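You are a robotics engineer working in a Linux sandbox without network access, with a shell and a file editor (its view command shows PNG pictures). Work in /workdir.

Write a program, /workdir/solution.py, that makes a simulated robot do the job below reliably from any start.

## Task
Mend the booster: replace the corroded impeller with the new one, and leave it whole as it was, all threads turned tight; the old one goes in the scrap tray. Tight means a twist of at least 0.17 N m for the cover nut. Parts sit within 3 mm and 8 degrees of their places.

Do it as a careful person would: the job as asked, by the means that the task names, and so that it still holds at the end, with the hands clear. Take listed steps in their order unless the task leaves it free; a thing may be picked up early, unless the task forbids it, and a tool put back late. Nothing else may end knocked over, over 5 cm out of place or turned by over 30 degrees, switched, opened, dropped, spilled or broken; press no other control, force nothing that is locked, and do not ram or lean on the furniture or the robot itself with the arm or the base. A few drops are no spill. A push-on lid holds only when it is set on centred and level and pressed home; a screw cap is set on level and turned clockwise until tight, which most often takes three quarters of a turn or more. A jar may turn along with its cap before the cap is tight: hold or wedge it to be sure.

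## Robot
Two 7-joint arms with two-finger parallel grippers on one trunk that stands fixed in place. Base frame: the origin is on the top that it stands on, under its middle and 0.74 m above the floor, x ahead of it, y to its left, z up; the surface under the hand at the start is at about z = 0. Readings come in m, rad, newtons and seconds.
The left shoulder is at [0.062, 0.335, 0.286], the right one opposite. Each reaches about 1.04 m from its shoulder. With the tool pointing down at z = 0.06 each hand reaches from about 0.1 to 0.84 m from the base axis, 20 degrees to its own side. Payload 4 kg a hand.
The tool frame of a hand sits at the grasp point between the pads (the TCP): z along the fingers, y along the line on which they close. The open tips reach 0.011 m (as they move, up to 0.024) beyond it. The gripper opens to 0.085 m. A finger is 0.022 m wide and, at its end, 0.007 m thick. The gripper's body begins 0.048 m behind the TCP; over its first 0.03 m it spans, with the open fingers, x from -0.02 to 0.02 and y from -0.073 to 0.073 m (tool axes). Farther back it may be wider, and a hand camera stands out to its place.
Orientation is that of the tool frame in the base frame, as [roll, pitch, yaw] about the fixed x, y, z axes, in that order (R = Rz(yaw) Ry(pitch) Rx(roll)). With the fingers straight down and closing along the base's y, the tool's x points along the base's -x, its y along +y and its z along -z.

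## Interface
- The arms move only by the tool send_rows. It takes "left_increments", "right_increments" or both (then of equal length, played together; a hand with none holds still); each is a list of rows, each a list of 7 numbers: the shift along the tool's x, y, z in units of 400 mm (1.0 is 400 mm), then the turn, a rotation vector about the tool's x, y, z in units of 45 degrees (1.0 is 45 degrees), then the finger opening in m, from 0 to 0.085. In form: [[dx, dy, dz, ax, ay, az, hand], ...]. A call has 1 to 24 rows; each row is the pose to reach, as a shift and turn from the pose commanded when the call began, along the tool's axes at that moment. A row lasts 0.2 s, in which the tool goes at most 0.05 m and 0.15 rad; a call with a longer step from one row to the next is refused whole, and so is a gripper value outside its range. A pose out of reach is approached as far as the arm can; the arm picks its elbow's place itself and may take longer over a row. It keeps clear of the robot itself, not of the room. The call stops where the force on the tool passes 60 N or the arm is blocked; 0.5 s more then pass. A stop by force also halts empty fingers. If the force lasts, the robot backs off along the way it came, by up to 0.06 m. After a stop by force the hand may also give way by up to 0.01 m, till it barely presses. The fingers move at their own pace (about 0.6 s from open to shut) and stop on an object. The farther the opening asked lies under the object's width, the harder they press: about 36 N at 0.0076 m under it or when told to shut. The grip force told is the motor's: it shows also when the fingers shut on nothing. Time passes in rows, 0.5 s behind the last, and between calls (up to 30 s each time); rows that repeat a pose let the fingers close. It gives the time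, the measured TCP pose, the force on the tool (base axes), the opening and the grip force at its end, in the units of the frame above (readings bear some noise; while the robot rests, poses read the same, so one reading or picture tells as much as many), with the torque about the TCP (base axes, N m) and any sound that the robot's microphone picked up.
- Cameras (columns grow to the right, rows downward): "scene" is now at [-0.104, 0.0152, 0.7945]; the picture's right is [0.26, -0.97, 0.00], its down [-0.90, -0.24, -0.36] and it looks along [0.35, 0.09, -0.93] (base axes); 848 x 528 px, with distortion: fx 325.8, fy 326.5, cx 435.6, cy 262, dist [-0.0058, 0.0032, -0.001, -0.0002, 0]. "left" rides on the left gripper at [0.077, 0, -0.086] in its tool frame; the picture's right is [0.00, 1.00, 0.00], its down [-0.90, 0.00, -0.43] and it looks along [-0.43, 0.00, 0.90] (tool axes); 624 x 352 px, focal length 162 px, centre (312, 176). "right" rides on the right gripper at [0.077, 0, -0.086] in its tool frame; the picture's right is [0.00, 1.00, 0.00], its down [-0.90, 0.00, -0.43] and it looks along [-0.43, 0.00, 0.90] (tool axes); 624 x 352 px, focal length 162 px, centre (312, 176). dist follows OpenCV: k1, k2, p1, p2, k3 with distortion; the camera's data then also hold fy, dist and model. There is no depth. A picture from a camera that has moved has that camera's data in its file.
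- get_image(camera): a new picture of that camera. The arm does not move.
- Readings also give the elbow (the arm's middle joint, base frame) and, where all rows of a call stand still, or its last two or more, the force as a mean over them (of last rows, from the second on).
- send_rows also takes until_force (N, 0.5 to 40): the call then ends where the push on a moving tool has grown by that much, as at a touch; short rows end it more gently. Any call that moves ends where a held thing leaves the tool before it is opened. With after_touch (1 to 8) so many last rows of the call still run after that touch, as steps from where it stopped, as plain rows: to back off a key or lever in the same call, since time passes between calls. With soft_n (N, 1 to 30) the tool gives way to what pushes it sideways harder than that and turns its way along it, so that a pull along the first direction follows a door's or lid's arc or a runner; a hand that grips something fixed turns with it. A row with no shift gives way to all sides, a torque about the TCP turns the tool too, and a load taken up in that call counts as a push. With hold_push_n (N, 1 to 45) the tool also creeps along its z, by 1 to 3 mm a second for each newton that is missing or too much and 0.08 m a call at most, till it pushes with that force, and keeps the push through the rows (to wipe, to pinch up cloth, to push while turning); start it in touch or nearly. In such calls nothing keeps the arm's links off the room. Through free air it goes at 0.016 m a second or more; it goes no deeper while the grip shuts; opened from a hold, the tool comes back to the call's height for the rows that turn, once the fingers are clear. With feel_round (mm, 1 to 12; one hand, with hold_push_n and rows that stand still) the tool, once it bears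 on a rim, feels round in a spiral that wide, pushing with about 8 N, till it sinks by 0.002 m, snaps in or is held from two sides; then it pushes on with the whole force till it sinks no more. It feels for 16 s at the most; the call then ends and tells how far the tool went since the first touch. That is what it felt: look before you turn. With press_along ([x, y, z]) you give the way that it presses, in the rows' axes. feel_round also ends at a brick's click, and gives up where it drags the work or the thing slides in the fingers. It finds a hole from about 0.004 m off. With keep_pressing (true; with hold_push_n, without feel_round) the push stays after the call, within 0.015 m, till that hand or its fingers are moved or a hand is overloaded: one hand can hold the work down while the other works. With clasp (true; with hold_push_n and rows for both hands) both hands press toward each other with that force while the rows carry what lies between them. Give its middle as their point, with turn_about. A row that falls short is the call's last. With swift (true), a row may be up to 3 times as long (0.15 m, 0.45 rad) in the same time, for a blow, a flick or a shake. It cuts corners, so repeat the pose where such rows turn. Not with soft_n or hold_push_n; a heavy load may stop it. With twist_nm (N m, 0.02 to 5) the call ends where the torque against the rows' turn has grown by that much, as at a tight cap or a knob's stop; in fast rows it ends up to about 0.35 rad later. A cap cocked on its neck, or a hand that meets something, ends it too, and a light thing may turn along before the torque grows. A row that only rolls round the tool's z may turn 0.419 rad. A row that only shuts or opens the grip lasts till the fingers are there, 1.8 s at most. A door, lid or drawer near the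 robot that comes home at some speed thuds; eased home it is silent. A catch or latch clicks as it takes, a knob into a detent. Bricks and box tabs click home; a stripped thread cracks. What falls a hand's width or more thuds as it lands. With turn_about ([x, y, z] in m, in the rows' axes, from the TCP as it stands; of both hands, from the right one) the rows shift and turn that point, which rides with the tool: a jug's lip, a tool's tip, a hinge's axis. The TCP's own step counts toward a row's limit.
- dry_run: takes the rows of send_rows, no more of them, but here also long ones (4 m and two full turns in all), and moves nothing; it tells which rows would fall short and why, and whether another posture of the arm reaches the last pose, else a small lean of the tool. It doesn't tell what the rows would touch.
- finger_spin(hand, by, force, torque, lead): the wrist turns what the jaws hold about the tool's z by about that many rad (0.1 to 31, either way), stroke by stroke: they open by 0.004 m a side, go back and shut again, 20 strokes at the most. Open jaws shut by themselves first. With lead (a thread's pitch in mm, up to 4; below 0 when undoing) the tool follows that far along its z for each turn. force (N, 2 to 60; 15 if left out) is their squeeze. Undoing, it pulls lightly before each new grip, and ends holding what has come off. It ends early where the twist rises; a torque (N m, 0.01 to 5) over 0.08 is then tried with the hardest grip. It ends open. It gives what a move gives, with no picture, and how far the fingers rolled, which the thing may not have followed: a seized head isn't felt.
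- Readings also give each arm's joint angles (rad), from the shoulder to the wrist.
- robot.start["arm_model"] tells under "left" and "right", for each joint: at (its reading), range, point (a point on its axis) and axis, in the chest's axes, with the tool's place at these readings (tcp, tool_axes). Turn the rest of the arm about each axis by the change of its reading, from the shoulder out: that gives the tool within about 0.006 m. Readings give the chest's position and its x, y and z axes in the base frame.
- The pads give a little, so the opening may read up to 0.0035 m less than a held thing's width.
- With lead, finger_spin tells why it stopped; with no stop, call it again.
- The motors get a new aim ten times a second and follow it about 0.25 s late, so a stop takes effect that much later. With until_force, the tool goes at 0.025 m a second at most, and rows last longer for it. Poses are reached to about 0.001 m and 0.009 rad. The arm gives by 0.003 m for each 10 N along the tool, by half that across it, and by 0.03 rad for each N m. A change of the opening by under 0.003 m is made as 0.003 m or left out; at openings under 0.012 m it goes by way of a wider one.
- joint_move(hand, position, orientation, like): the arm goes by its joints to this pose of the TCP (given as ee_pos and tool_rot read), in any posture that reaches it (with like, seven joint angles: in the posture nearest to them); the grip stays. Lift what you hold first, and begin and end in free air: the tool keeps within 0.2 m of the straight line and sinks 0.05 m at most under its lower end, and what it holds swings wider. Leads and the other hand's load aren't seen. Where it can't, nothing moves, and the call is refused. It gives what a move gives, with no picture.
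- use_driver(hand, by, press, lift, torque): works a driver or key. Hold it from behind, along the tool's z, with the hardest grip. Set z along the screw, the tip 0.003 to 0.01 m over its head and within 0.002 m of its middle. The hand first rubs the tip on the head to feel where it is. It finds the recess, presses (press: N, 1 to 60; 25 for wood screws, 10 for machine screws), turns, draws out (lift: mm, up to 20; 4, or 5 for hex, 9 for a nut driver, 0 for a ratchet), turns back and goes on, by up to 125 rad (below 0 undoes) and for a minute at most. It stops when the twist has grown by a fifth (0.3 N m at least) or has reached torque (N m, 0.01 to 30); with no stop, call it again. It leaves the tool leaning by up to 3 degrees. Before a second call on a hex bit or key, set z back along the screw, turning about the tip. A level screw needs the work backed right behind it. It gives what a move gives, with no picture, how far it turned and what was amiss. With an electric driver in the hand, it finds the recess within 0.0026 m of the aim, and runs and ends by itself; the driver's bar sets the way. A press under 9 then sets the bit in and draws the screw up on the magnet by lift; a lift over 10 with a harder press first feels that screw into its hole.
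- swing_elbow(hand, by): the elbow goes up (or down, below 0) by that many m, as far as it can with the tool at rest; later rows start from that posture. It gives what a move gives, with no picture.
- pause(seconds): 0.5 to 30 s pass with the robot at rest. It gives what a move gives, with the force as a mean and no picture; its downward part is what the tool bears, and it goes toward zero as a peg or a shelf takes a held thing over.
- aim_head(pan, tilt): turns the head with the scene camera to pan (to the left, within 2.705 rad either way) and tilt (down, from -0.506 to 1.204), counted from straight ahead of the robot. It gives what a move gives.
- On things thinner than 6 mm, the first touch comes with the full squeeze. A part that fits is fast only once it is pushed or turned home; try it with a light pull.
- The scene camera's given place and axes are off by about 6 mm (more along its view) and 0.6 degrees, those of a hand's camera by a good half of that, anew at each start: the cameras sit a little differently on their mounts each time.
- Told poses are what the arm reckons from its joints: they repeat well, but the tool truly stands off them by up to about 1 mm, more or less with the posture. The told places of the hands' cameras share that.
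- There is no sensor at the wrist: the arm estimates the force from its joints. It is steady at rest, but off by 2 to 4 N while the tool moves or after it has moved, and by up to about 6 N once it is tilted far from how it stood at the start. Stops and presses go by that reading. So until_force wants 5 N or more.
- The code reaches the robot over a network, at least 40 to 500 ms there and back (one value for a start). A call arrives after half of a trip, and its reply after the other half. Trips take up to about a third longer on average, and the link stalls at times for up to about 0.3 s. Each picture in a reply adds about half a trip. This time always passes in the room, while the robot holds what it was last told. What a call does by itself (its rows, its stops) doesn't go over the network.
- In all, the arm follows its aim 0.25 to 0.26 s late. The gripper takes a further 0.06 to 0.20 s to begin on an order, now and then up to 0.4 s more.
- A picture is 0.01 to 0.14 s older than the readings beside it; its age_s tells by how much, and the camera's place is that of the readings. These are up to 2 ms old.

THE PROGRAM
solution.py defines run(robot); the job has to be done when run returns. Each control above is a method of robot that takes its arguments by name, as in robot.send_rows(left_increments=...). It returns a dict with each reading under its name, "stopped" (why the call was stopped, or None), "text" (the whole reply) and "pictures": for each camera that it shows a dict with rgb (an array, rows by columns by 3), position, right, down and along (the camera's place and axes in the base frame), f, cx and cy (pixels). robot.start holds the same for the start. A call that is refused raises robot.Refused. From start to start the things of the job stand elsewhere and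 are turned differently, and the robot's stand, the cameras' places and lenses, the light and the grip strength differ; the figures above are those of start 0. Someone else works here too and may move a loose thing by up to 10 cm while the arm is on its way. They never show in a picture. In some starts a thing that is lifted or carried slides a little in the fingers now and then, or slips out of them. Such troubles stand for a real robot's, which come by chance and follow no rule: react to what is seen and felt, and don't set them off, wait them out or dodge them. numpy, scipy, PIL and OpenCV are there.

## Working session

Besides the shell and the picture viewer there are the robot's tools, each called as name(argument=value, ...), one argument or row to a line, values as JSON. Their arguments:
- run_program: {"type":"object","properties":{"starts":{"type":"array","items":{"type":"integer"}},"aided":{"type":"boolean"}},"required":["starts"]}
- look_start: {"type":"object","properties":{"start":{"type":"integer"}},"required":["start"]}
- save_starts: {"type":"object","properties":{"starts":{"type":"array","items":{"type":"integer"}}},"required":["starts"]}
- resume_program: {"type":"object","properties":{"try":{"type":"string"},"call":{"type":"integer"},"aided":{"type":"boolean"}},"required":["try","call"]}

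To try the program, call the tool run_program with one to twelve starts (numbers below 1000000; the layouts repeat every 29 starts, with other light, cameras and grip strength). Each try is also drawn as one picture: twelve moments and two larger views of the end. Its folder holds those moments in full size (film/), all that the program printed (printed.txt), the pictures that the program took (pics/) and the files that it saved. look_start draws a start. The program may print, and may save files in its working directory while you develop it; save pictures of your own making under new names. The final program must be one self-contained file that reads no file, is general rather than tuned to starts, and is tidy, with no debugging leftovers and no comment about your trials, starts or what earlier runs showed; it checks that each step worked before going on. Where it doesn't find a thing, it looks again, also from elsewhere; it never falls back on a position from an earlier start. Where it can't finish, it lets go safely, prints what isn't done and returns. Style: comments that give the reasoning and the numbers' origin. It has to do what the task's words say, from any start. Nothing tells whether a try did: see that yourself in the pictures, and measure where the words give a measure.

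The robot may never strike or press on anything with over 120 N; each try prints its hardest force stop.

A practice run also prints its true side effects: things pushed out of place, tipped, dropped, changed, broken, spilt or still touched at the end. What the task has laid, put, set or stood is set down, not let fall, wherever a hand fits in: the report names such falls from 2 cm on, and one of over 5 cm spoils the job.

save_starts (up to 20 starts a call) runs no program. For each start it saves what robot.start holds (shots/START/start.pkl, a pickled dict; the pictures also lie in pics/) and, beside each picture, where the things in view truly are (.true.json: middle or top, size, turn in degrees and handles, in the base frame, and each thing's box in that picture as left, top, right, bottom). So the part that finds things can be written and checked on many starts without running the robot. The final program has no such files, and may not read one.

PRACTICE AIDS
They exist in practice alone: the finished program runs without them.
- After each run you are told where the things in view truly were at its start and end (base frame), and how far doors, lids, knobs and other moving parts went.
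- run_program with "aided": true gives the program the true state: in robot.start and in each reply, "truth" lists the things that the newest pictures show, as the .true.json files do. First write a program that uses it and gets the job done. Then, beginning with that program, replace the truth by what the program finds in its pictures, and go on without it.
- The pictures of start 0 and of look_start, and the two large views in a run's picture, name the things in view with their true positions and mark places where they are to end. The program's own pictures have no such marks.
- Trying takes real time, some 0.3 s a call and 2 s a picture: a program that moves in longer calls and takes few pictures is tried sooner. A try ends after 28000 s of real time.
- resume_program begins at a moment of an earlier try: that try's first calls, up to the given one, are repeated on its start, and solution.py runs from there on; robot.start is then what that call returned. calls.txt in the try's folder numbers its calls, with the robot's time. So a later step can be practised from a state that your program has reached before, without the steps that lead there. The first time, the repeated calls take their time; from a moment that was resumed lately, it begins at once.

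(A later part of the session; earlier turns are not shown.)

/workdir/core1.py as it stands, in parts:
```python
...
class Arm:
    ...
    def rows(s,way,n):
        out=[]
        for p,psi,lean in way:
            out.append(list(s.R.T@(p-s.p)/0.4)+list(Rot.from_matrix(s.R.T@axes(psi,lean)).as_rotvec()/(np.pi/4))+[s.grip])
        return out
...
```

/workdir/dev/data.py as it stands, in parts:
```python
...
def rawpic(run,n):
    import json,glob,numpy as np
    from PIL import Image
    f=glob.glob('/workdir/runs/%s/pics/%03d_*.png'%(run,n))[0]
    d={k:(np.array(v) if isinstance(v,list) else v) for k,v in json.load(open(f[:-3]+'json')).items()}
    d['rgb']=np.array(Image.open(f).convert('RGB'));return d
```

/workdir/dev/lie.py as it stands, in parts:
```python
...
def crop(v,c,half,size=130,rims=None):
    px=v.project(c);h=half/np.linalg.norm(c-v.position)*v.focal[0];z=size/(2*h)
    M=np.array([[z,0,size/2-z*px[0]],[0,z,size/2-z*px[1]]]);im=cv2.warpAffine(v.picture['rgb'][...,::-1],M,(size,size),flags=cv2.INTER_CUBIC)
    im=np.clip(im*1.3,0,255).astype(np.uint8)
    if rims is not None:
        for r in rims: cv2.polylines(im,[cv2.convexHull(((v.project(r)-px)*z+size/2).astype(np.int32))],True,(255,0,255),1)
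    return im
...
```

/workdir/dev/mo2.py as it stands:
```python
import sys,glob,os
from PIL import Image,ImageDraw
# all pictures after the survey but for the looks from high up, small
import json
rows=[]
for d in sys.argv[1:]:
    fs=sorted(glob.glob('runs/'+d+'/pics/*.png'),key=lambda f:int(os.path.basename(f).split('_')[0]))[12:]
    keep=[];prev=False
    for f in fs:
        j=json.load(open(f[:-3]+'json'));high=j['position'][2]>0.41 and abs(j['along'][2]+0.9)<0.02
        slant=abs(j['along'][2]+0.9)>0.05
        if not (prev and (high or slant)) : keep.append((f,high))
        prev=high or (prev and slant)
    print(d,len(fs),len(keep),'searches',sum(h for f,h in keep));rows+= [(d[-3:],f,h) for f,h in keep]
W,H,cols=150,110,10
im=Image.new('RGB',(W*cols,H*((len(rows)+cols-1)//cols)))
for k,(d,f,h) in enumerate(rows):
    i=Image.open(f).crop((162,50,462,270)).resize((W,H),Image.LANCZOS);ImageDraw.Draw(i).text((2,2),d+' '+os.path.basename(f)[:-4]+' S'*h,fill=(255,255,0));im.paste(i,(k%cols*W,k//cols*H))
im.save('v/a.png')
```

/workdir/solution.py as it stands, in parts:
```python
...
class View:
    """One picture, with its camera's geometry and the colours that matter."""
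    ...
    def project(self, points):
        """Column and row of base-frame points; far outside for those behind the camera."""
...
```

View /workdir/v/a.png

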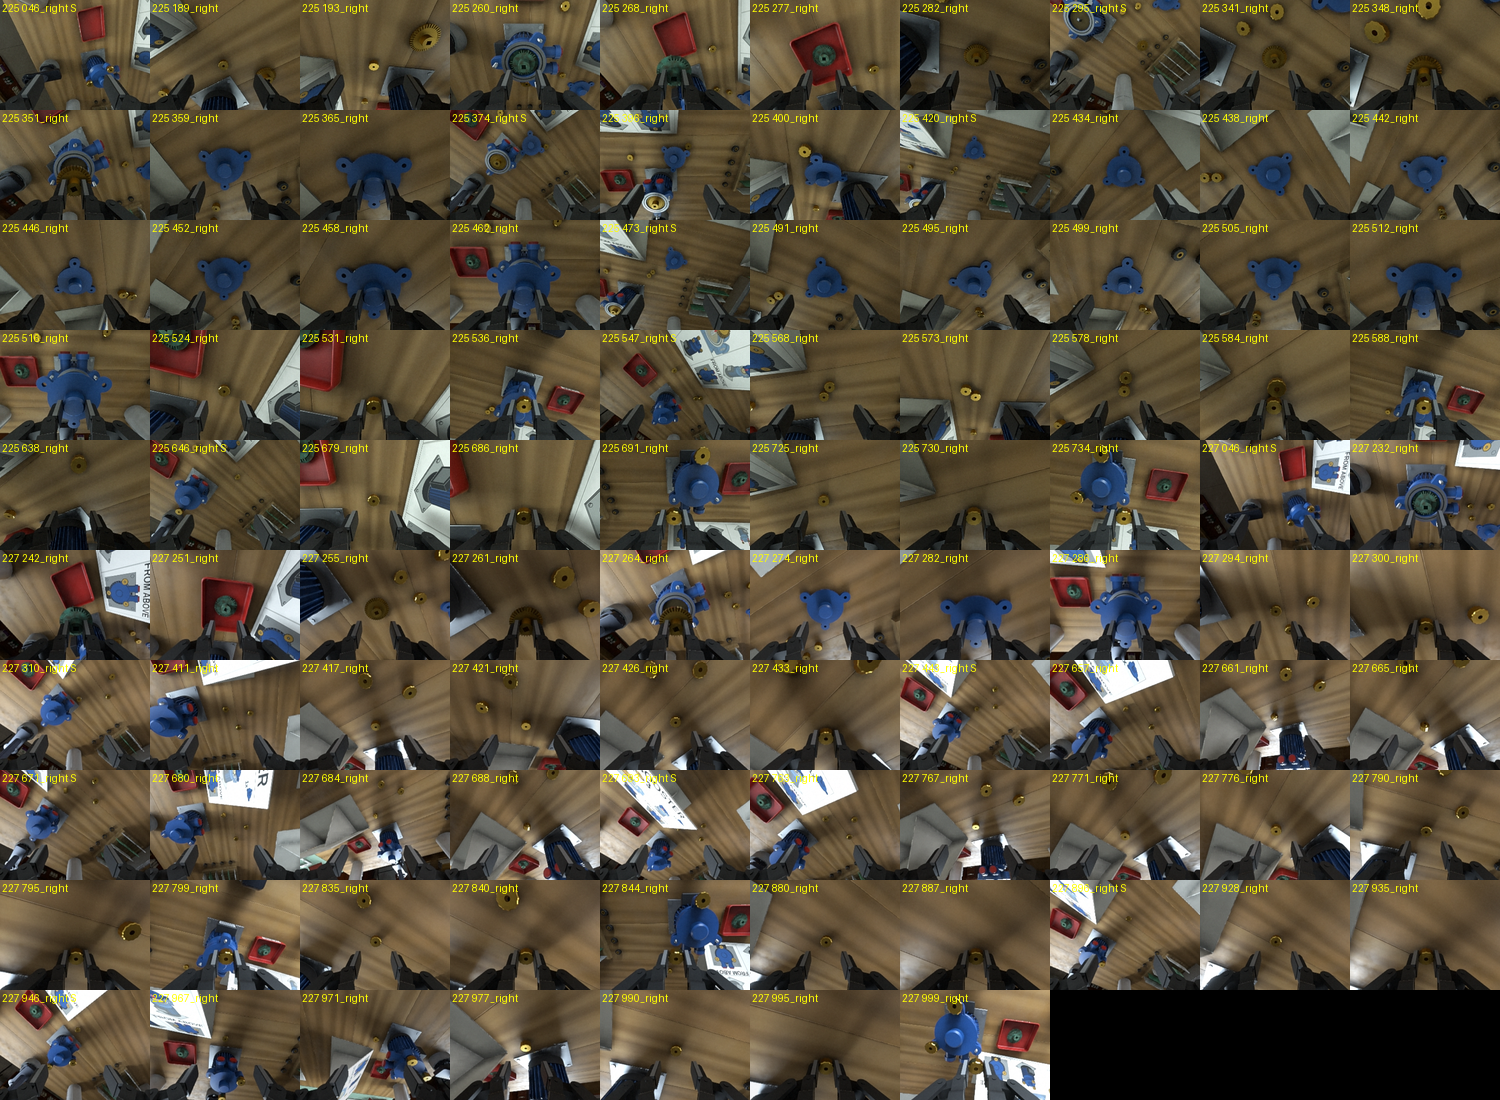

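run_program(
  starts=[236,237,238,239,240,241,242,243,244,245,246,247],
)

```text
start 236: the program ran to its end; ended at 970 s after 441 calls; force stops 0; side effects: none; picture: runs/056_start236/film.png
truly, at the start (base frame, m): new impeller middle [0.245, -0.198, 0.012], turned 1.0 degrees; pump cover middle [0.239, -0.03, 0.166], turned -90.0 degrees; cover nut middle [0.277, -0.077, 0.167], turned -90.0 degrees; cover nut middle [0.277, 0.017, 0.167], turned -90.0 degrees; cover nut middle [0.196, -0.03, 0.167], turned -90.0 degrees; booster scrap top [0.256, 0.113, 0.004], turned -175.0 degrees; leaflet middle [0.511, 0.146, 0.133], turned -77.0 degrees; thumb nut middle [0.396, -0.342, 0.008], turned -90.0 degrees; thumb nut middle [0.339, -0.342, 0.008], turned -90.0 degrees; thumb nut middle [0.282, -0.342, 0.008], turned -90.0 degrees; scrap tray middle [0.256, 0.113, 0.014], turned -175.0 degrees; thumb nut middle [0.225, -0.342, 0.008], turned -90.0 degrees; white slat middle [0.415, -0.485, 0.033], turned -90.0 degrees; green slat middle [0.373, -0.485, 0.033], turned -90.0 degrees; white slat middle [0.331, -0.485, 0.033], turned -90.0 degrees
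truly, at the end (base frame, m): new impeller middle [0.25, -0.03, 0.153], turned 1.0 degrees; pump cover middle [0.239, -0.03, 0.166], turned -90.0 degrees; cover nut middle [0.277, -0.077, 0.167], turned 110.0 degrees; cover nut middle [0.277, 0.017, 0.167], turned 115.0 degrees; cover nut middle [0.196, -0.03, 0.167], turned 106.0 degrees; corroded impeller middle [0.257, 0.111, 0.016], turned -114.0 degrees; booster scrap top [0.256, 0.113, 0.004], turned -175.0 degrees; green slat middle [0.373, -0.485, 0.033], turned -90.0 degrees; white slat middle [0.415, -0.485, 0.033], turned -90.0 degrees; white slat middle [0.331, -0.485, 0.033], turned -90.0 degrees; white slat middle [0.289, -0.485, 0.033], turned -90.0 degrees; green slat middle [0.247, -0.485, 0.033], turned -90.0 degrees; thumb nut middle [0.396, -0.342, 0.008], turned -90.0 degrees; slat board middle [0.31, -0.485, 0.009], turned -90.0 degrees; thumb nut middle [0.339, -0.342, 0.008], turned -90.0 degrees; white slat middle [0.205, -0.485, 0.033], turned -90.0 degrees
The booster is mended.

start 237: the program ran to its end; ended at 1129 s after 517 calls; force stops 0; side effects: none; picture: runs/056_start237/film.png
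truly, at the start (base frame, m): new impeller middle [0.11, -0.239, 0.012], turned 98.0 degrees; pump cover middle [0.139, -0.08, 0.166], turned -90.0 degrees; cover nut middle [0.177, -0.127, 0.167], turned -90.0 degrees; cover nut middle [0.177, -0.033, 0.167], turned -90.0 degrees; cover nut middle [0.096, -0.08, 0.167], turned -90.0 degrees; booster scrap top [0.16, 0.12, 0.004], turned -90.0 degrees; white slat middle [0.315, -0.535, 0.033], turned -90.0 degrees; leaflet middle [0.434, 0.038, 0.133], turned -70.0 degrees; green slat middle [0.273, -0.535, 0.033], turned -90.0 degrees; white slat middle [0.231, -0.535, 0.033], turned -90.0 degrees; thumb nut middle [0.296, -0.392, 0.008], turned -90.0 degrees; white slat middle [0.189, -0.535, 0.033], turned -90.0 degrees; thumb nut middle [0.239, -0.392, 0.008], turned -90.0 degrees; slat board middle [0.21, -0.535, 0.009], turned -90.0 degrees; green slat middle [0.147, -0.535, 0.033], turned -90.0 degrees; leaflet middle [0.676, -0.425, 0.133], turned 90.0 degrees
truly, at the end (base frame, m): new impeller middle [0.15, -0.08, 0.153], turned -91.0 degrees; pump cover middle [0.14, -0.08, 0.166], turned -90.0 degrees; cover nut middle [0.177, -0.127, 0.167], turned 76.0 degrees; cover nut middle [0.177, -0.033, 0.167], turned 110.0 degrees; cover nut middle [0.096, -0.08, 0.167], turned -149.0 degrees; corroded impeller middle [0.161, 0.12, 0.016], turned -102.0 degrees; booster scrap top [0.16, 0.12, 0.004], turned -90.0 degrees; white slat middle [0.315, -0.535, 0.033], turned -90.0 degrees; green slat middle [0.273, -0.535, 0.033], turned -90.0 degrees; thumb nut middle [0.296, -0.392, 0.008], turned -90.0 degrees; white slat middle [0.231, -0.535, 0.033], turned -90.0 degrees; thumb nut middle [0.239,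 -0.392, 0.008], turned -90.0 degrees
The booster is mended.

start 238: the program ran to its end; ended at 1339 s after 690 calls; force stops 0; side effects: none; picture: runs/056_start238/film.png
truly, at the start (base frame, m): new impeller middle [0.003, -0.126, 0.012], turned 123.0 degrees; pump cover middle [0.189, -0.08, 0.166], turned -90.0 degrees; cover nut middle [0.227, -0.127, 0.167], turned -90.0 degrees; cover nut middle [0.227, -0.033, 0.167], turned -90.0 degrees; cover nut middle [0.146, -0.08, 0.167], turned -90.0 degrees; booster scrap top [0.21, 0.12, 0.004], turned -90.0 degrees; leaflet middle [0.396, 0.036, 0.133], turned -94.0 degrees
truly, at the end (base frame, m): pump cover middle [0.19, -0.08, 0.166], turned -90.0 degrees; cover nut middle [0.227, -0.127, 0.167], turned 16.0 degrees; cover nut middle [0.227, -0.033, 0.167], turned 60.0 degrees; cover nut middle [0.146, -0.08, 0.167], turned 110.0 degrees; corroded impeller middle [0.21, 0.121, 0.016], turned -108.0 degrees; booster scrap top [0.21, 0.12, 0.004], turned -90.0 degrees; white slat middle [0.365, -0.535, 0.033], turned -90.0 degrees; green slat middle [0.323, -0.535, 0.033], turned -90.0 degrees; thumb nut middle [0.346, -0.392, 0.008], turned -90.0 degrees; white slat middle [0.281, -0.535, 0.033], turned -90.0 degrees; thumb nut middle [0.289, -0.392, 0.008], turned -90.0 degrees; white slat middle [0.239, -0.535, 0.033], turned -90.0 degrees; thumb nut middle [0.232, -0.392, 0.008], turned -90.0 degrees
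The booster is mended.

start 239: the program ran to its end; ended at 938 s after 384 calls; force stops 0; side effects: none; picture: runs/056_start239/film.png
truly, at the start (base frame, m): new impeller middle [0.298, -0.209, 0.012], turned 95.0 degrees; pump cover middle [0.239, -0.03, 0.166], turned -90.0 degrees; cover nut middle [0.277, -0.077, 0.167], turned -90.0 degrees; cover nut middle [0.277, 0.017, 0.167], turned -90.0 degrees; cover nut middle [0.196, -0.03, 0.167], turned -90.0 degrees; booster scrap top [0.274, 0.115, 0.004], turned 3.0 degrees; leaflet middle [0.482, 0.28, 0.133], turned -86.0 degrees; scrap tray middle [0.274, 0.115, 0.014], turned 3.0 degrees; thumb nut middle [0.339, -0.342, 0.008], turned -90.0 degrees; thumb nut middle [0.396, -0.342, 0.008], turned -90.0 degrees; thumb nut middle [0.282, -0.342, 0.008], turned -90.0 degrees
truly, at the end (base frame, m): new impeller middle [0.25, -0.03, 0.153], turned 90.0 degrees; pump cover middle [0.239, -0.03, 0.166], turned -90.0 degrees; cover nut middle [0.277, -0.077, 0.167], turned 101.0 degrees; cover nut middle [0.277, 0.017, 0.167], turned 137.0 degrees; cover nut middle [0.196, -0.03, 0.167], turned 114.0 degrees; corroded impeller middle [0.276, 0.113, 0.016], turned -115.0 degrees; booster scrap top [0.274, 0.115, 0.004], turned 3.0 degrees; leaflet middle [0.482, 0.28, 0.133], turned -86.0 degrees; green slat middle [0.373, -0.485, 0.033], turned -90.0 degrees; white slat middle [0.415, -0.485, 0.033], turned -90.0 degrees; white slat middle [0.331, -0.485, 0.033], turned -90.0 degrees; white slat middle [0.289, -0.485, 0.033], turned -90.0 degrees; green slat middle [0.247, -0.485, 0.033], turned -90.0 degrees; thumb nut middle [0.396, -0.342, 0.008], turned -90.0 degrees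; slat board middle [0.31, -0.485, 0.009], turned -90.0 degrees; thumb nut middle [0.339, -0.342, 0.008], turned -90.0 degrees
The booster is mended.

start 240: the program ran to its end; ended at 1002 s after 419 calls; force stops 0; side effects: none; picture: runs/056_start240/film.png
truly, at the start (base frame, m): new impeller middle [0.09, -0.181, 0.012], turned 21.0 degrees; pump cover middle [0.239, -0.13, 0.166], turned -90.0 degrees; cover nut middle [0.277, -0.177, 0.167], turned -90.0 degrees; cover nut middle [0.277, -0.083, 0.167], turned -90.0 degrees; cover nut middle [0.196, -0.13, 0.167], turned -90.0 degrees; booster scrap top [0.26, 0.07, 0.004], turned -90.0 degrees; leaflet middle [0.562, 0.075, 0.133], turned -91.0 degrees; thumb nut middle [0.339, -0.442, 0.008], turned -90.0 degrees; thumb nut middle [0.396, -0.442, 0.008], turned -90.0 degrees; thumb nut middle [0.282, -0.442, 0.008], turned -90.0 degrees; white slat middle [0.331, -0.585, 0.033], turned -90.0 degrees; green slat middle [0.373, -0.585, 0.033], turned -90.0 degrees; white slat middle [0.289, -0.585, 0.033], turned -90.0 degrees; white slat middle [0.415, -0.585, 0.033], turned -90.0 degrees
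truly, at the end (base frame, m): new impeller middle [0.25, -0.13, 0.153], turned -89.0 degrees; pump cover middle [0.24, -0.13, 0.166], turned -90.0 degrees; cover nut middle [0.277, -0.177, 0.167], turned 95.0 degrees; cover nut middle [0.277, -0.083, 0.167], turned 112.0 degrees; cover nut middle [0.196, -0.13, 0.167], turned 145.0 degrees; corroded impeller middle [0.258, 0.068, 0.016], turned -117.0 degrees; booster scrap top [0.26, 0.07, 0.004], turned -90.0 degrees; thumb nut middle [0.396, -0.442, 0.008], turned -90.0 degrees; thumb nut middle [0.339, -0.442, 0.008], turned -90.0 degrees; green slat middle [0.373, -0.585, 0.033], turned -90.0 degrees; white slat middle [0.415, -0.585, 0.033], turned -90.0 degrees; white slat middle [0.331, -0.585, 0.033], turned -90.0 degrees; thumb nut middle [0.282, -0.442, 0.008], turned -90.0 degrees; white slat middle [0.289, -0.585, 0.033], turned -90.0 degrees; green slat middle [0.247, -0.585, 0.033], turned -90.0 degrees; thumb nut middle [0.225, -0.442, 0.008], turned -90.0 degrees
The booster is mended.

start 241: the program ran to its end; ended at 1009 s after 438 calls; force stops 0; side effects: none; picture: runs/056_start241/film.png
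truly, at the start (base frame, m): new impeller middle [0.472, -0.195, 0.012], turned -130.0 degrees; pump cover middle [0.239, -0.13, 0.166], turned -90.0 degrees; cover nut middle [0.277, -0.177, 0.167], turned -90.0 degrees; cover nut middle [0.277, -0.083, 0.167], turned -90.0 degrees; cover nut middle [0.196, -0.13, 0.167], turned -90.0 degrees; booster scrap top [0.26, 0.07, 0.004], turned -90.0 degrees; white slat middle [0.415, -0.585, 0.033], turned -90.0 degrees; green slat middle [0.373, -0.585, 0.033], turned -90.0 degrees; white slat middle [0.331, -0.585, 0.033], turned -90.0 degrees; thumb nut middle [0.396, -0.442, 0.008], turned -90.0 degrees; thumb nut middle [0.339, -0.442, 0.008], turned -90.0 degrees; leaflet middle [0.493, 0.124, 0.133], turned -89.0 degrees; white slat middle [0.289, -0.585, 0.033], turned -90.0 degrees; thumb nut middle [0.282, -0.442, 0.008], turned -90.0 degrees; green slat middle [0.247, -0.585, 0.033], turned -90.0 degrees; slat board middle [0.31, -0.585, 0.009], turned -90.0 degrees
truly, at the end (base frame, m): new impeller middle [0.25, -0.13, 0.153], turned -90.0 degrees; pump cover middle [0.24, -0.13, 0.166], turned -90.0 degrees; cover nut middle [0.277, -0.177, 0.167], turned -165.0 degrees; cover nut middle [0.277, -0.083, 0.167], turned 135.0 degrees; cover nut middle [0.196, -0.13, 0.167], turned 107.0 degrees; corroded impeller middle [0.262, 0.072, 0.016], turned -116.0 degrees; booster scrap top [0.26, 0.07, 0.004], turned -90.0 degrees; thumb nut middle [0.396, -0.442, 0.008], turned -90.0 degrees; thumb nut middle [0.339, -0.442, 0.008], turned -90.0 degrees; green slat middle [0.373, -0.585, 0.033], turned -90.0 degrees; white slat middle [0.415, -0.585, 0.033], turned -90.0 degrees; white slat middle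 [0.331, -0.585, 0.033], turned -90.0 degrees; thumb nut middle [0.282, -0.442, 0.008], turned -90.0 degrees; white slat middle [0.289, -0.585, 0.033], turned -90.0 degrees; green slat middle [0.247, -0.585, 0.033], turned -90.0 degrees; thumb nut middle [0.225, -0.442, 0.008], turned -90.0 degrees
The booster is mended.

start 242: the program ran to its end; ended at 934 s after 442 calls; force stops 0; side effects: none; picture: runs/056_start242/film.png
truly, at the start (base frame, m): new impeller middle [0.432, -0.153, 0.012], turned 108.0 degrees; pump cover middle [0.239, -0.03, 0.166], turned -90.0 degrees; cover nut middle [0.277, -0.077, 0.167], turned -90.0 degrees; cover nut middle [0.277, 0.017, 0.167], turned -90.0 degrees; cover nut middle [0.196, -0.03, 0.167], turned -90.0 degrees; booster scrap top [0.26, 0.17, 0.004], turned -90.0 degrees; leaflet middle [0.464, 0.202, 0.133], turned -100.0 degrees; scrap tray middle [0.26, 0.17, 0.014], turned -90.0 degrees
truly, at the end (base frame, m): new impeller middle [0.25, -0.03, 0.153], turned 180.0 degrees; pump cover middle [0.24, -0.03, 0.166], turned -90.0 degrees; cover nut middle [0.277, -0.077, 0.167], turned 74.0 degrees; cover nut middle [0.277, 0.017, 0.167], turned 21.0 degrees; cover nut middle [0.196, -0.03, 0.167], turned 81.0 degrees; corroded impeller middle [0.261, 0.171, 0.016], turned -112.0 degrees; booster scrap top [0.26, 0.17, 0.004], turned -90.0 degrees; green slat middle [0.373, -0.485, 0.033], turned -90.0 degrees; white slat middle [0.415, -0.485, 0.033], turned -90.0 degrees; white slat middle [0.331, -0.485, 0.033], turned -90.0 degrees; white slat middle [0.289, -0.485, 0.033], turned -90.0 degrees; leaflet middle [0.464, 0.202, 0.133], turned -100.0 degrees; green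 slat middle [0.247, -0.485, 0.033], turned -90.0 degrees; thumb nut middle [0.396, -0.342, 0.008], turned -90.0 degrees; slat board middle [0.31, -0.485, 0.009], turned -90.0 degrees; thumb nut middle [0.339, -0.342, 0.008], turned -90.0 degrees
The booster is mended.

start 243: the program ran to its end; ended at 943 s after 440 calls; force stops 0; side effects: none; picture: runs/056_start243/film.png
truly, at the start (base frame, m): new impeller middle [0.391, -0.173, 0.012], turned -16.0 degrees; pump cover middle [0.239, -0.03, 0.166], turned -90.0 degrees; cover nut middle [0.277, -0.077, 0.167], turned -90.0 degrees; cover nut middle [0.277, 0.017, 0.167], turned -90.0 degrees; cover nut middle [0.196, -0.03, 0.167], turned -90.0 degrees; booster scrap top [0.26, 0.17, 0.004], turned -90.0 degrees; leaflet middle [0.442, 0.221, 0.133], turned -88.0 degrees; thumb nut middle [0.396, -0.342, 0.008], turned -90.0 degrees; thumb nut middle [0.339, -0.342, 0.008], turned -90.0 degrees; thumb nut middle [0.282, -0.342, 0.008], turned -90.0 degrees; scrap tray middle [0.26, 0.17, 0.014], turned -90.0 degrees; thumb nut middle [0.225, -0.342, 0.008], turned -90.0 degrees
truly, at the end (base frame, m): new impeller middle [0.25, -0.03, 0.153], turned 0.0 degrees; pump cover middle [0.24, -0.03, 0.166], turned -90.0 degrees; cover nut middle [0.277, -0.077, 0.167], turned 176.0 degrees; cover nut middle [0.277, 0.017, 0.167], turned 61.0 degrees; cover nut middle [0.196, -0.03, 0.167], turned 121.0 degrees; corroded impeller middle [0.26, 0.168, 0.016], turned -42.0 degrees; booster scrap top [0.26, 0.17, 0.004], turned -90.0 degrees; green slat middle [0.373, -0.485, 0.033], turned -90.0 degrees; white slat middle [0.415, -0.485, 0.033], turned -90.0 degrees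; white slat middle [0.331, -0.485, 0.033], turned -90.0 degrees; leaflet middle [0.442, 0.221, 0.133], turned -88.0 degrees; white slat middle [0.289, -0.485, 0.033], turned -90.0 degrees; green slat middle [0.247, -0.485, 0.033], turned -90.0 degrees; thumb nut middle [0.396, -0.342, 0.008], turned -90.0 degrees; slat board middle [0.31, -0.485, 0.009], turned -90.0 degrees; thumb nut middle [0.339, -0.342, 0.008], turned -90.0 degrees
The booster is mended.

start 244: the program ran to its end; ended at 792 s after 455 calls; force stops 0; side effects: none; picture: runs/056_start244/film.png
truly, at the start (base frame, m): new impeller middle [0.122, -0.147, 0.012], turned 91.0 degrees; pump cover middle [0.239, -0.03, 0.166], turned -90.0 degrees; cover nut middle [0.277, -0.077, 0.167], turned -90.0 degrees; cover nut middle [0.277, 0.017, 0.167], turned -90.0 degrees; cover nut middle [0.196, -0.03, 0.167], turned -90.0 degrees; booster scrap top [0.26, 0.17, 0.004], turned -90.0 degrees; thumb nut middle [0.396, -0.342, 0.008], turned -90.0 degrees; thumb nut middle [0.339, -0.342, 0.008], turned -90.0 degrees; thumb nut middle [0.282, -0.342, 0.008], turned -90.0 degrees; leaflet middle [0.522, 0.24, 0.133], turned -104.0 degrees; thumb nut middle [0.225, -0.342, 0.008], turned -90.0 degrees; white slat middle [0.415, -0.485, 0.033], turned -90.0 degrees; green slat middle [0.373, -0.485, 0.033], turned -90.0 degrees; white slat middle [0.331, -0.485, 0.033], turned -90.0 degrees
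truly, at the end (base frame, m): new impeller middle [0.122, -0.147, 0.012], turned 91.0 degrees; pump cover middle [0.239, -0.03, 0.166], turned -90.0 degrees; cover nut middle [0.847, -0.389, 0.016], turned 11.0 degrees; cover nut middle [0.277, 0.017, 0.167], turned -90.0 degrees; cover nut middle [0.43, -0.089, 0.009], turned -22.0 degrees; booster scrap top [0.26, 0.17, 0.004], turned -90.0 degrees; green slat middle [0.373, -0.485, 0.033], turned -90.0 degrees; white slat middle [0.415, -0.485, 0.033], turned -90.0 degrees; white slat middle [0.331, -0.485, 0.033], turned -90.0 degrees; white slat middle [0.289, -0.485, 0.033], turned -90.0 degrees; leaflet middle [0.522, 0.24, 0.133], turned -104.0 degrees; green slat middle [0.247, -0.485, 0.033], turned -90.0 degrees; thumb nut middle [0.396, -0.342, 0.008], turned -90.0 degrees; slat board middle [0.31, -0.485, 0.009], turned -90.0 degrees; thumb nut middle [0.339, -0.342, 0.008], turned -90.0 degrees; white slat middle [0.205, -0.485, 0.033], turned -90.0 degrees
Stopped, as the second nut is lost or out of reach. Not done: take the second nut off; take the third nut off; take the cover off; lay the corroded impeller in the tray; fit the new impeller; fit the cover; screw the first nut tight; screw the second nut tight; screw the third nut tight

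start 245: the program ran to its end; ended at 1093 s after 514 calls; force stops 0; side effects: none; picture: runs/056_start245/film.png
truly, at the start (base frame, m): new impeller middle [0.23, -0.215, 0.012], turned -46.0 degrees; pump cover middle [0.189, -0.08, 0.166], turned -90.0 degrees; cover nut middle [0.227, -0.127, 0.167], turned -90.0 degrees; cover nut middle [0.227, -0.033, 0.167], turned -90.0 degrees; cover nut middle [0.146, -0.08, 0.167], turned -90.0 degrees; booster scrap top [0.21, 0.12, 0.004], turned -90.0 degrees; leaflet middle [0.488, 0.171, 0.133], turned -92.0 degrees; scrap tray middle [0.21, 0.12, 0.014], turned -90.0 degrees
truly, at the end (base frame, m): new impeller middle [0.2, -0.08, 0.153], turned 0.0 degrees; pump cover middle [0.19, -0.08, 0.166], turned -90.0 degrees; cover nut middle [0.227, -0.127, 0.167], turned -171.0 degrees; cover nut middle [0.227, -0.033, 0.167], turned 87.0 degrees; cover nut middle [0.146, -0.08, 0.167], turned 130.0 degrees; corroded impeller middle [0.212, 0.118, 0.016], turned -108.0 degrees; booster scrap top [0.21, 0.12, 0.004], turned -90.0 degrees; white slat middle [0.365, -0.535, 0.033], turned -90.0 degrees; green slat middle [0.323, -0.535, 0.033], turned -90.0 degrees; thumb nut middle [0.346, -0.392, 0.008], turned -90.0 degrees; white slat middle [0.281, -0.535, 0.033], turned -90.0 degrees; thumb nut middle [0.289, -0.392, 0.008], turned -90.0 degrees; white slat middle [0.239, -0.535, 0.033], turned -90.0 degrees; leaflet middle [0.488, 0.171, 0.133], turned -92.0 degrees; thumb nut middle [0.232, -0.392, 0.008], turned -90.0 degrees
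The booster is mended.

start 246: the program ran to its end; ended at 1037 s after 483 calls; force stops 0; side effects: none; picture: runs/056_start246/film.png
truly, at the start (base frame, m): new impeller middle [0.144, -0.218, 0.012], turned 107.0 degrees; pump cover middle [0.189, -0.08, 0.166], turned -90.0 degrees; cover nut middle [0.227, -0.127, 0.167], turned -90.0 degrees; cover nut middle [0.227, -0.033, 0.167], turned -90.0 degrees; cover nut middle [0.146, -0.08, 0.167], turned -90.0 degrees; booster scrap top [0.21, 0.12, 0.004], turned -90.0 degrees; leaflet middle [0.483, 0.171, 0.133], turned -75.0 degrees
truly, at the end (base frame, m): new impeller middle [0.2, -0.08, 0.153], turned 89.0 degrees; pump cover middle [0.19, -0.08, 0.166], turned -90.0 degrees; cover nut middle [0.227, -0.127, 0.167], turned 145.0 degrees; cover nut middle [0.227, -0.033, 0.167], turned 118.0 degrees; cover nut middle [0.146, -0.08, 0.167], turned 66.0 degrees; corroded impeller middle [0.211, 0.122, 0.016], turned -119.0 degrees; booster scrap top [0.21, 0.12, 0.004], turned -90.0 degrees; white slat middle [0.365, -0.535, 0.033], turned -90.0 degrees; green slat middle [0.323, -0.535, 0.033], turned -90.0 degrees; thumb nut middle [0.346, -0.392, 0.008], turned -90.0 degrees; white slat middle [0.281, -0.535, 0.033], turned -90.0 degrees; thumb nut middle [0.289, -0.392, 0.008], turned -90.0 degrees; white slat middle [0.239, -0.535, 0.033], turned -90.0 degrees; leaflet middle [0.483, 0.171, 0.133], turned -75.0 degrees; thumb nut middle [0.232, -0.392, 0.008], turned -90.0 degrees
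The booster is mended.

start 247: the program ran to its end; ended at 1268 s after 579 calls; force stops 0; side effects: none; picture: runs/056_start247/film.png
truly, at the start (base frame, m): new impeller middle [0.039, -0.104, 0.012], turned 117.0 degrees; pump cover middle [0.189, -0.08, 0.166], turned -90.0 degrees; cover nut middle [0.227, -0.127, 0.167], turned -90.0 degrees; cover nut middle [0.227, -0.033, 0.167], turned -90.0 degrees; cover nut middle [0.146, -0.08, 0.167], turned -90.0 degrees; booster scrap top [0.21, 0.12, 0.004], turned -90.0 degrees; leaflet middle [0.559, 0.065, 0.133], turned -89.0 degrees
truly, at the end (base frame, m): pump cover middle [0.19, -0.08, 0.166], turned -90.0 degrees; cover nut middle [0.227, -0.127, 0.167], turned 76.0 degrees; cover nut middle [0.227, -0.033, 0.167], turned 103.0 degrees; cover nut middle [0.146, -0.08, 0.167], turned 103.0 degrees; corroded impeller middle [0.21, 0.119, 0.016], turned -108.0 degrees; booster scrap top [0.21, 0.12, 0.004], turned -90.0 degrees; white slat middle [0.365, -0.535, 0.033], turned -90.0 degrees; green slat middle [0.323, -0.535, 0.033], turned -90.0 degrees; thumb nut middle [0.346, -0.392, 0.008], turned -90.0 degrees; white slat middle [0.281, -0.535, 0.033], turned -90.0 degrees; thumb nut middle [0.289, -0.392, 0.008], turned -90.0 degrees; white slat middle [0.239, -0.535, 0.033], turned -90.0 degrees; thumb nut middle [0.232, -0.392, 0.008], turned -90.0 degrees
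The booster is mended.
```

View /workdir/runs/056_start244/film.png

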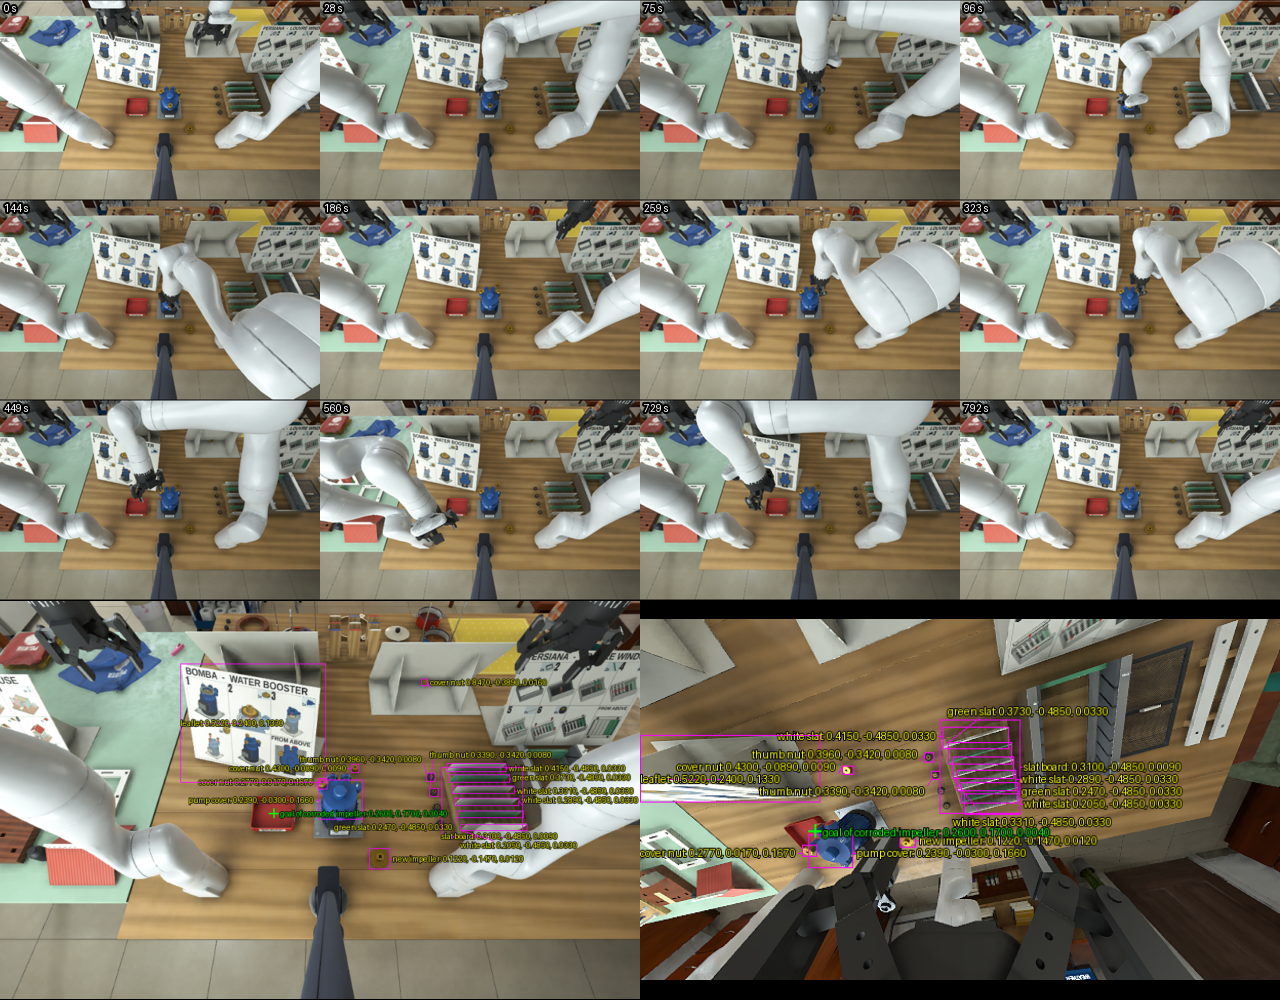

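```bash
cd /workdir && cp solution.py dev/final_056.py && cp -r src dev/src_056; cd dev; python3 - <<'E'
from lie import *
from PIL import Image,ImageDraw
run='056_start244';P=np.array([0.847,-0.389,0.016])
fs=sorted(glob.glob('/workdir/runs/%s/pics/*.png'%run),key=lambda f:int(os.path.basename(f).split('_')[0]))[3:]
print(len(fs));rows=[]
for f in fs:
    n=int(os.path.basename(f).split('_')[0]);v=View(rawpic(run,n));px=v.project(P)
    if 10<px[0]<614 and 10<px[1]<342 and n>50: rows.append((np.linalg.norm(v.position-P),n,px,f,v.position))
rows.sort(key=lambda r:r[0])
im=Image.new('RGB',(1500,600))
for k,(d,n,px,f,pos) in enumerate(rows[:10]):
    print(n,round(d,2),px,pos)
    i=Image.open(f).crop((int(px[0])-50,int(px[1])-50,int(px[0])+50,int(px[1])+50)).resize((300,300),Image.LANCZOS);D=ImageDraw.Draw(i);D.text((2,2),str(n),fill=(255,0,0));D.ellipse((130,130,170,170),outline=(255,0,255));im.paste(i,(k%5*300,k//5*300))
im.save('/workdir/v/a.png')
E
```

```text
82
406 0.41 [336.504 126.357] [ 0.798 -0.34   0.417]
410 0.41 [325.696 118.241] [ 0.795 -0.344  0.418]
394 0.64 [555.77   15.637] [ 0.481 -0.068  0.425]
212 0.64 [555.206  18.879] [ 0.48  -0.068  0.426]
115 0.64 [552.643  38.917] [ 0.494 -0.049  0.427]
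247 0.67 [546.795  89.668] [0.512 0.017 0.426]
444 0.67 [546.71   89.576] [0.511 0.017 0.426]
204 0.71 [599.906  18.212] [ 0.374 -0.059  0.425]
386 0.71 [602.741  17.575] [ 0.373 -0.058  0.427]
402 0.73 [573.077  96.189] [0.42  0.033 0.425]
```

View /workdir/v/a.png

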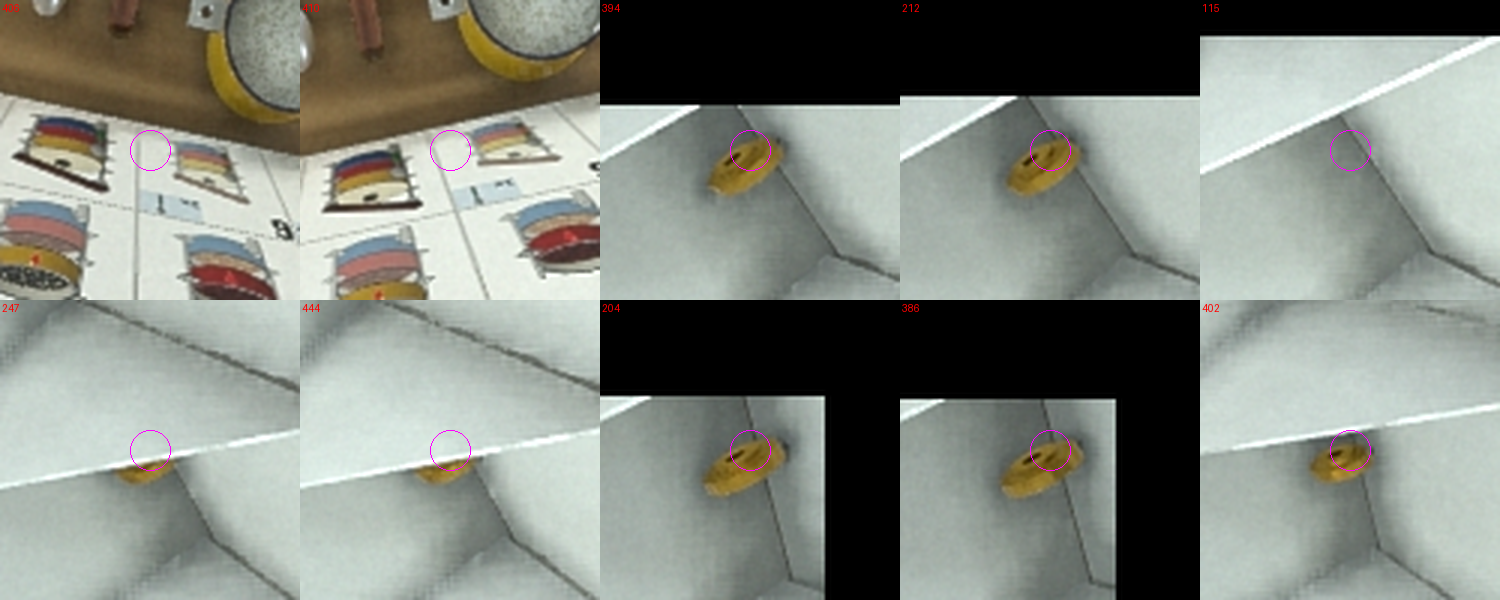

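```bash
cd /workdir && cmp solution.py runs/056_start247/solution.py && echo same; for s in 236 237 239 240 241 242 243 245 246; do python3 dev/mo2.py 056_start$s; done; python3 dev/mo2.py 056_start238 056_start247
```

```text
same
056_start236 28 22 searches 2
056_start237 27 25 searches 1
056_start239 19 19 searches 1
056_start240 20 20 searches 1
056_start241 28 25 searches 1
056_start242 19 19 searches 1
056_start243 27 22 searches 1
056_start245 41 21 searches 1
056_start246 35 22 searches 2
056_start238 47 32 searches 4
056_start247 53 37 searches 4
```

View /workdir/v/a.png

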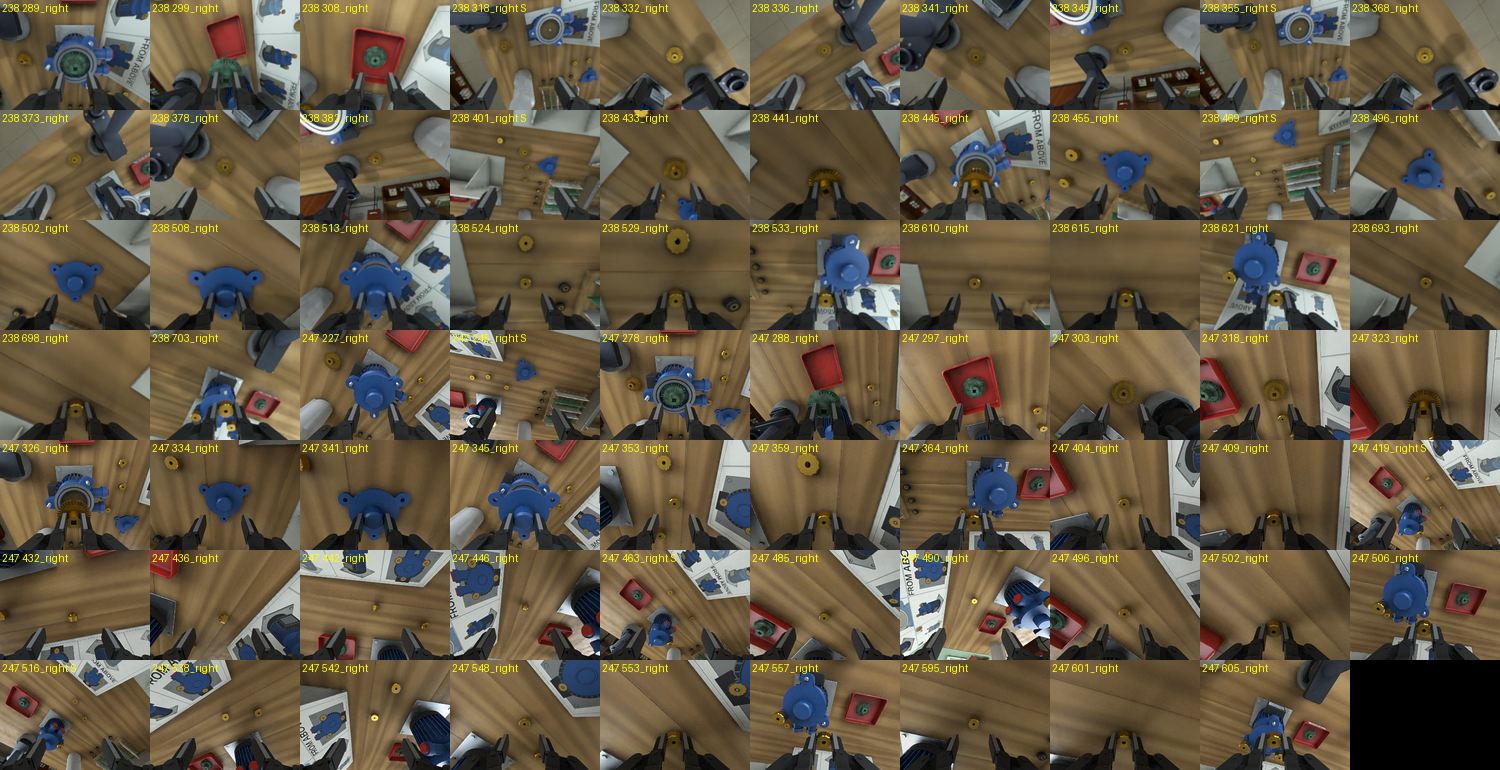

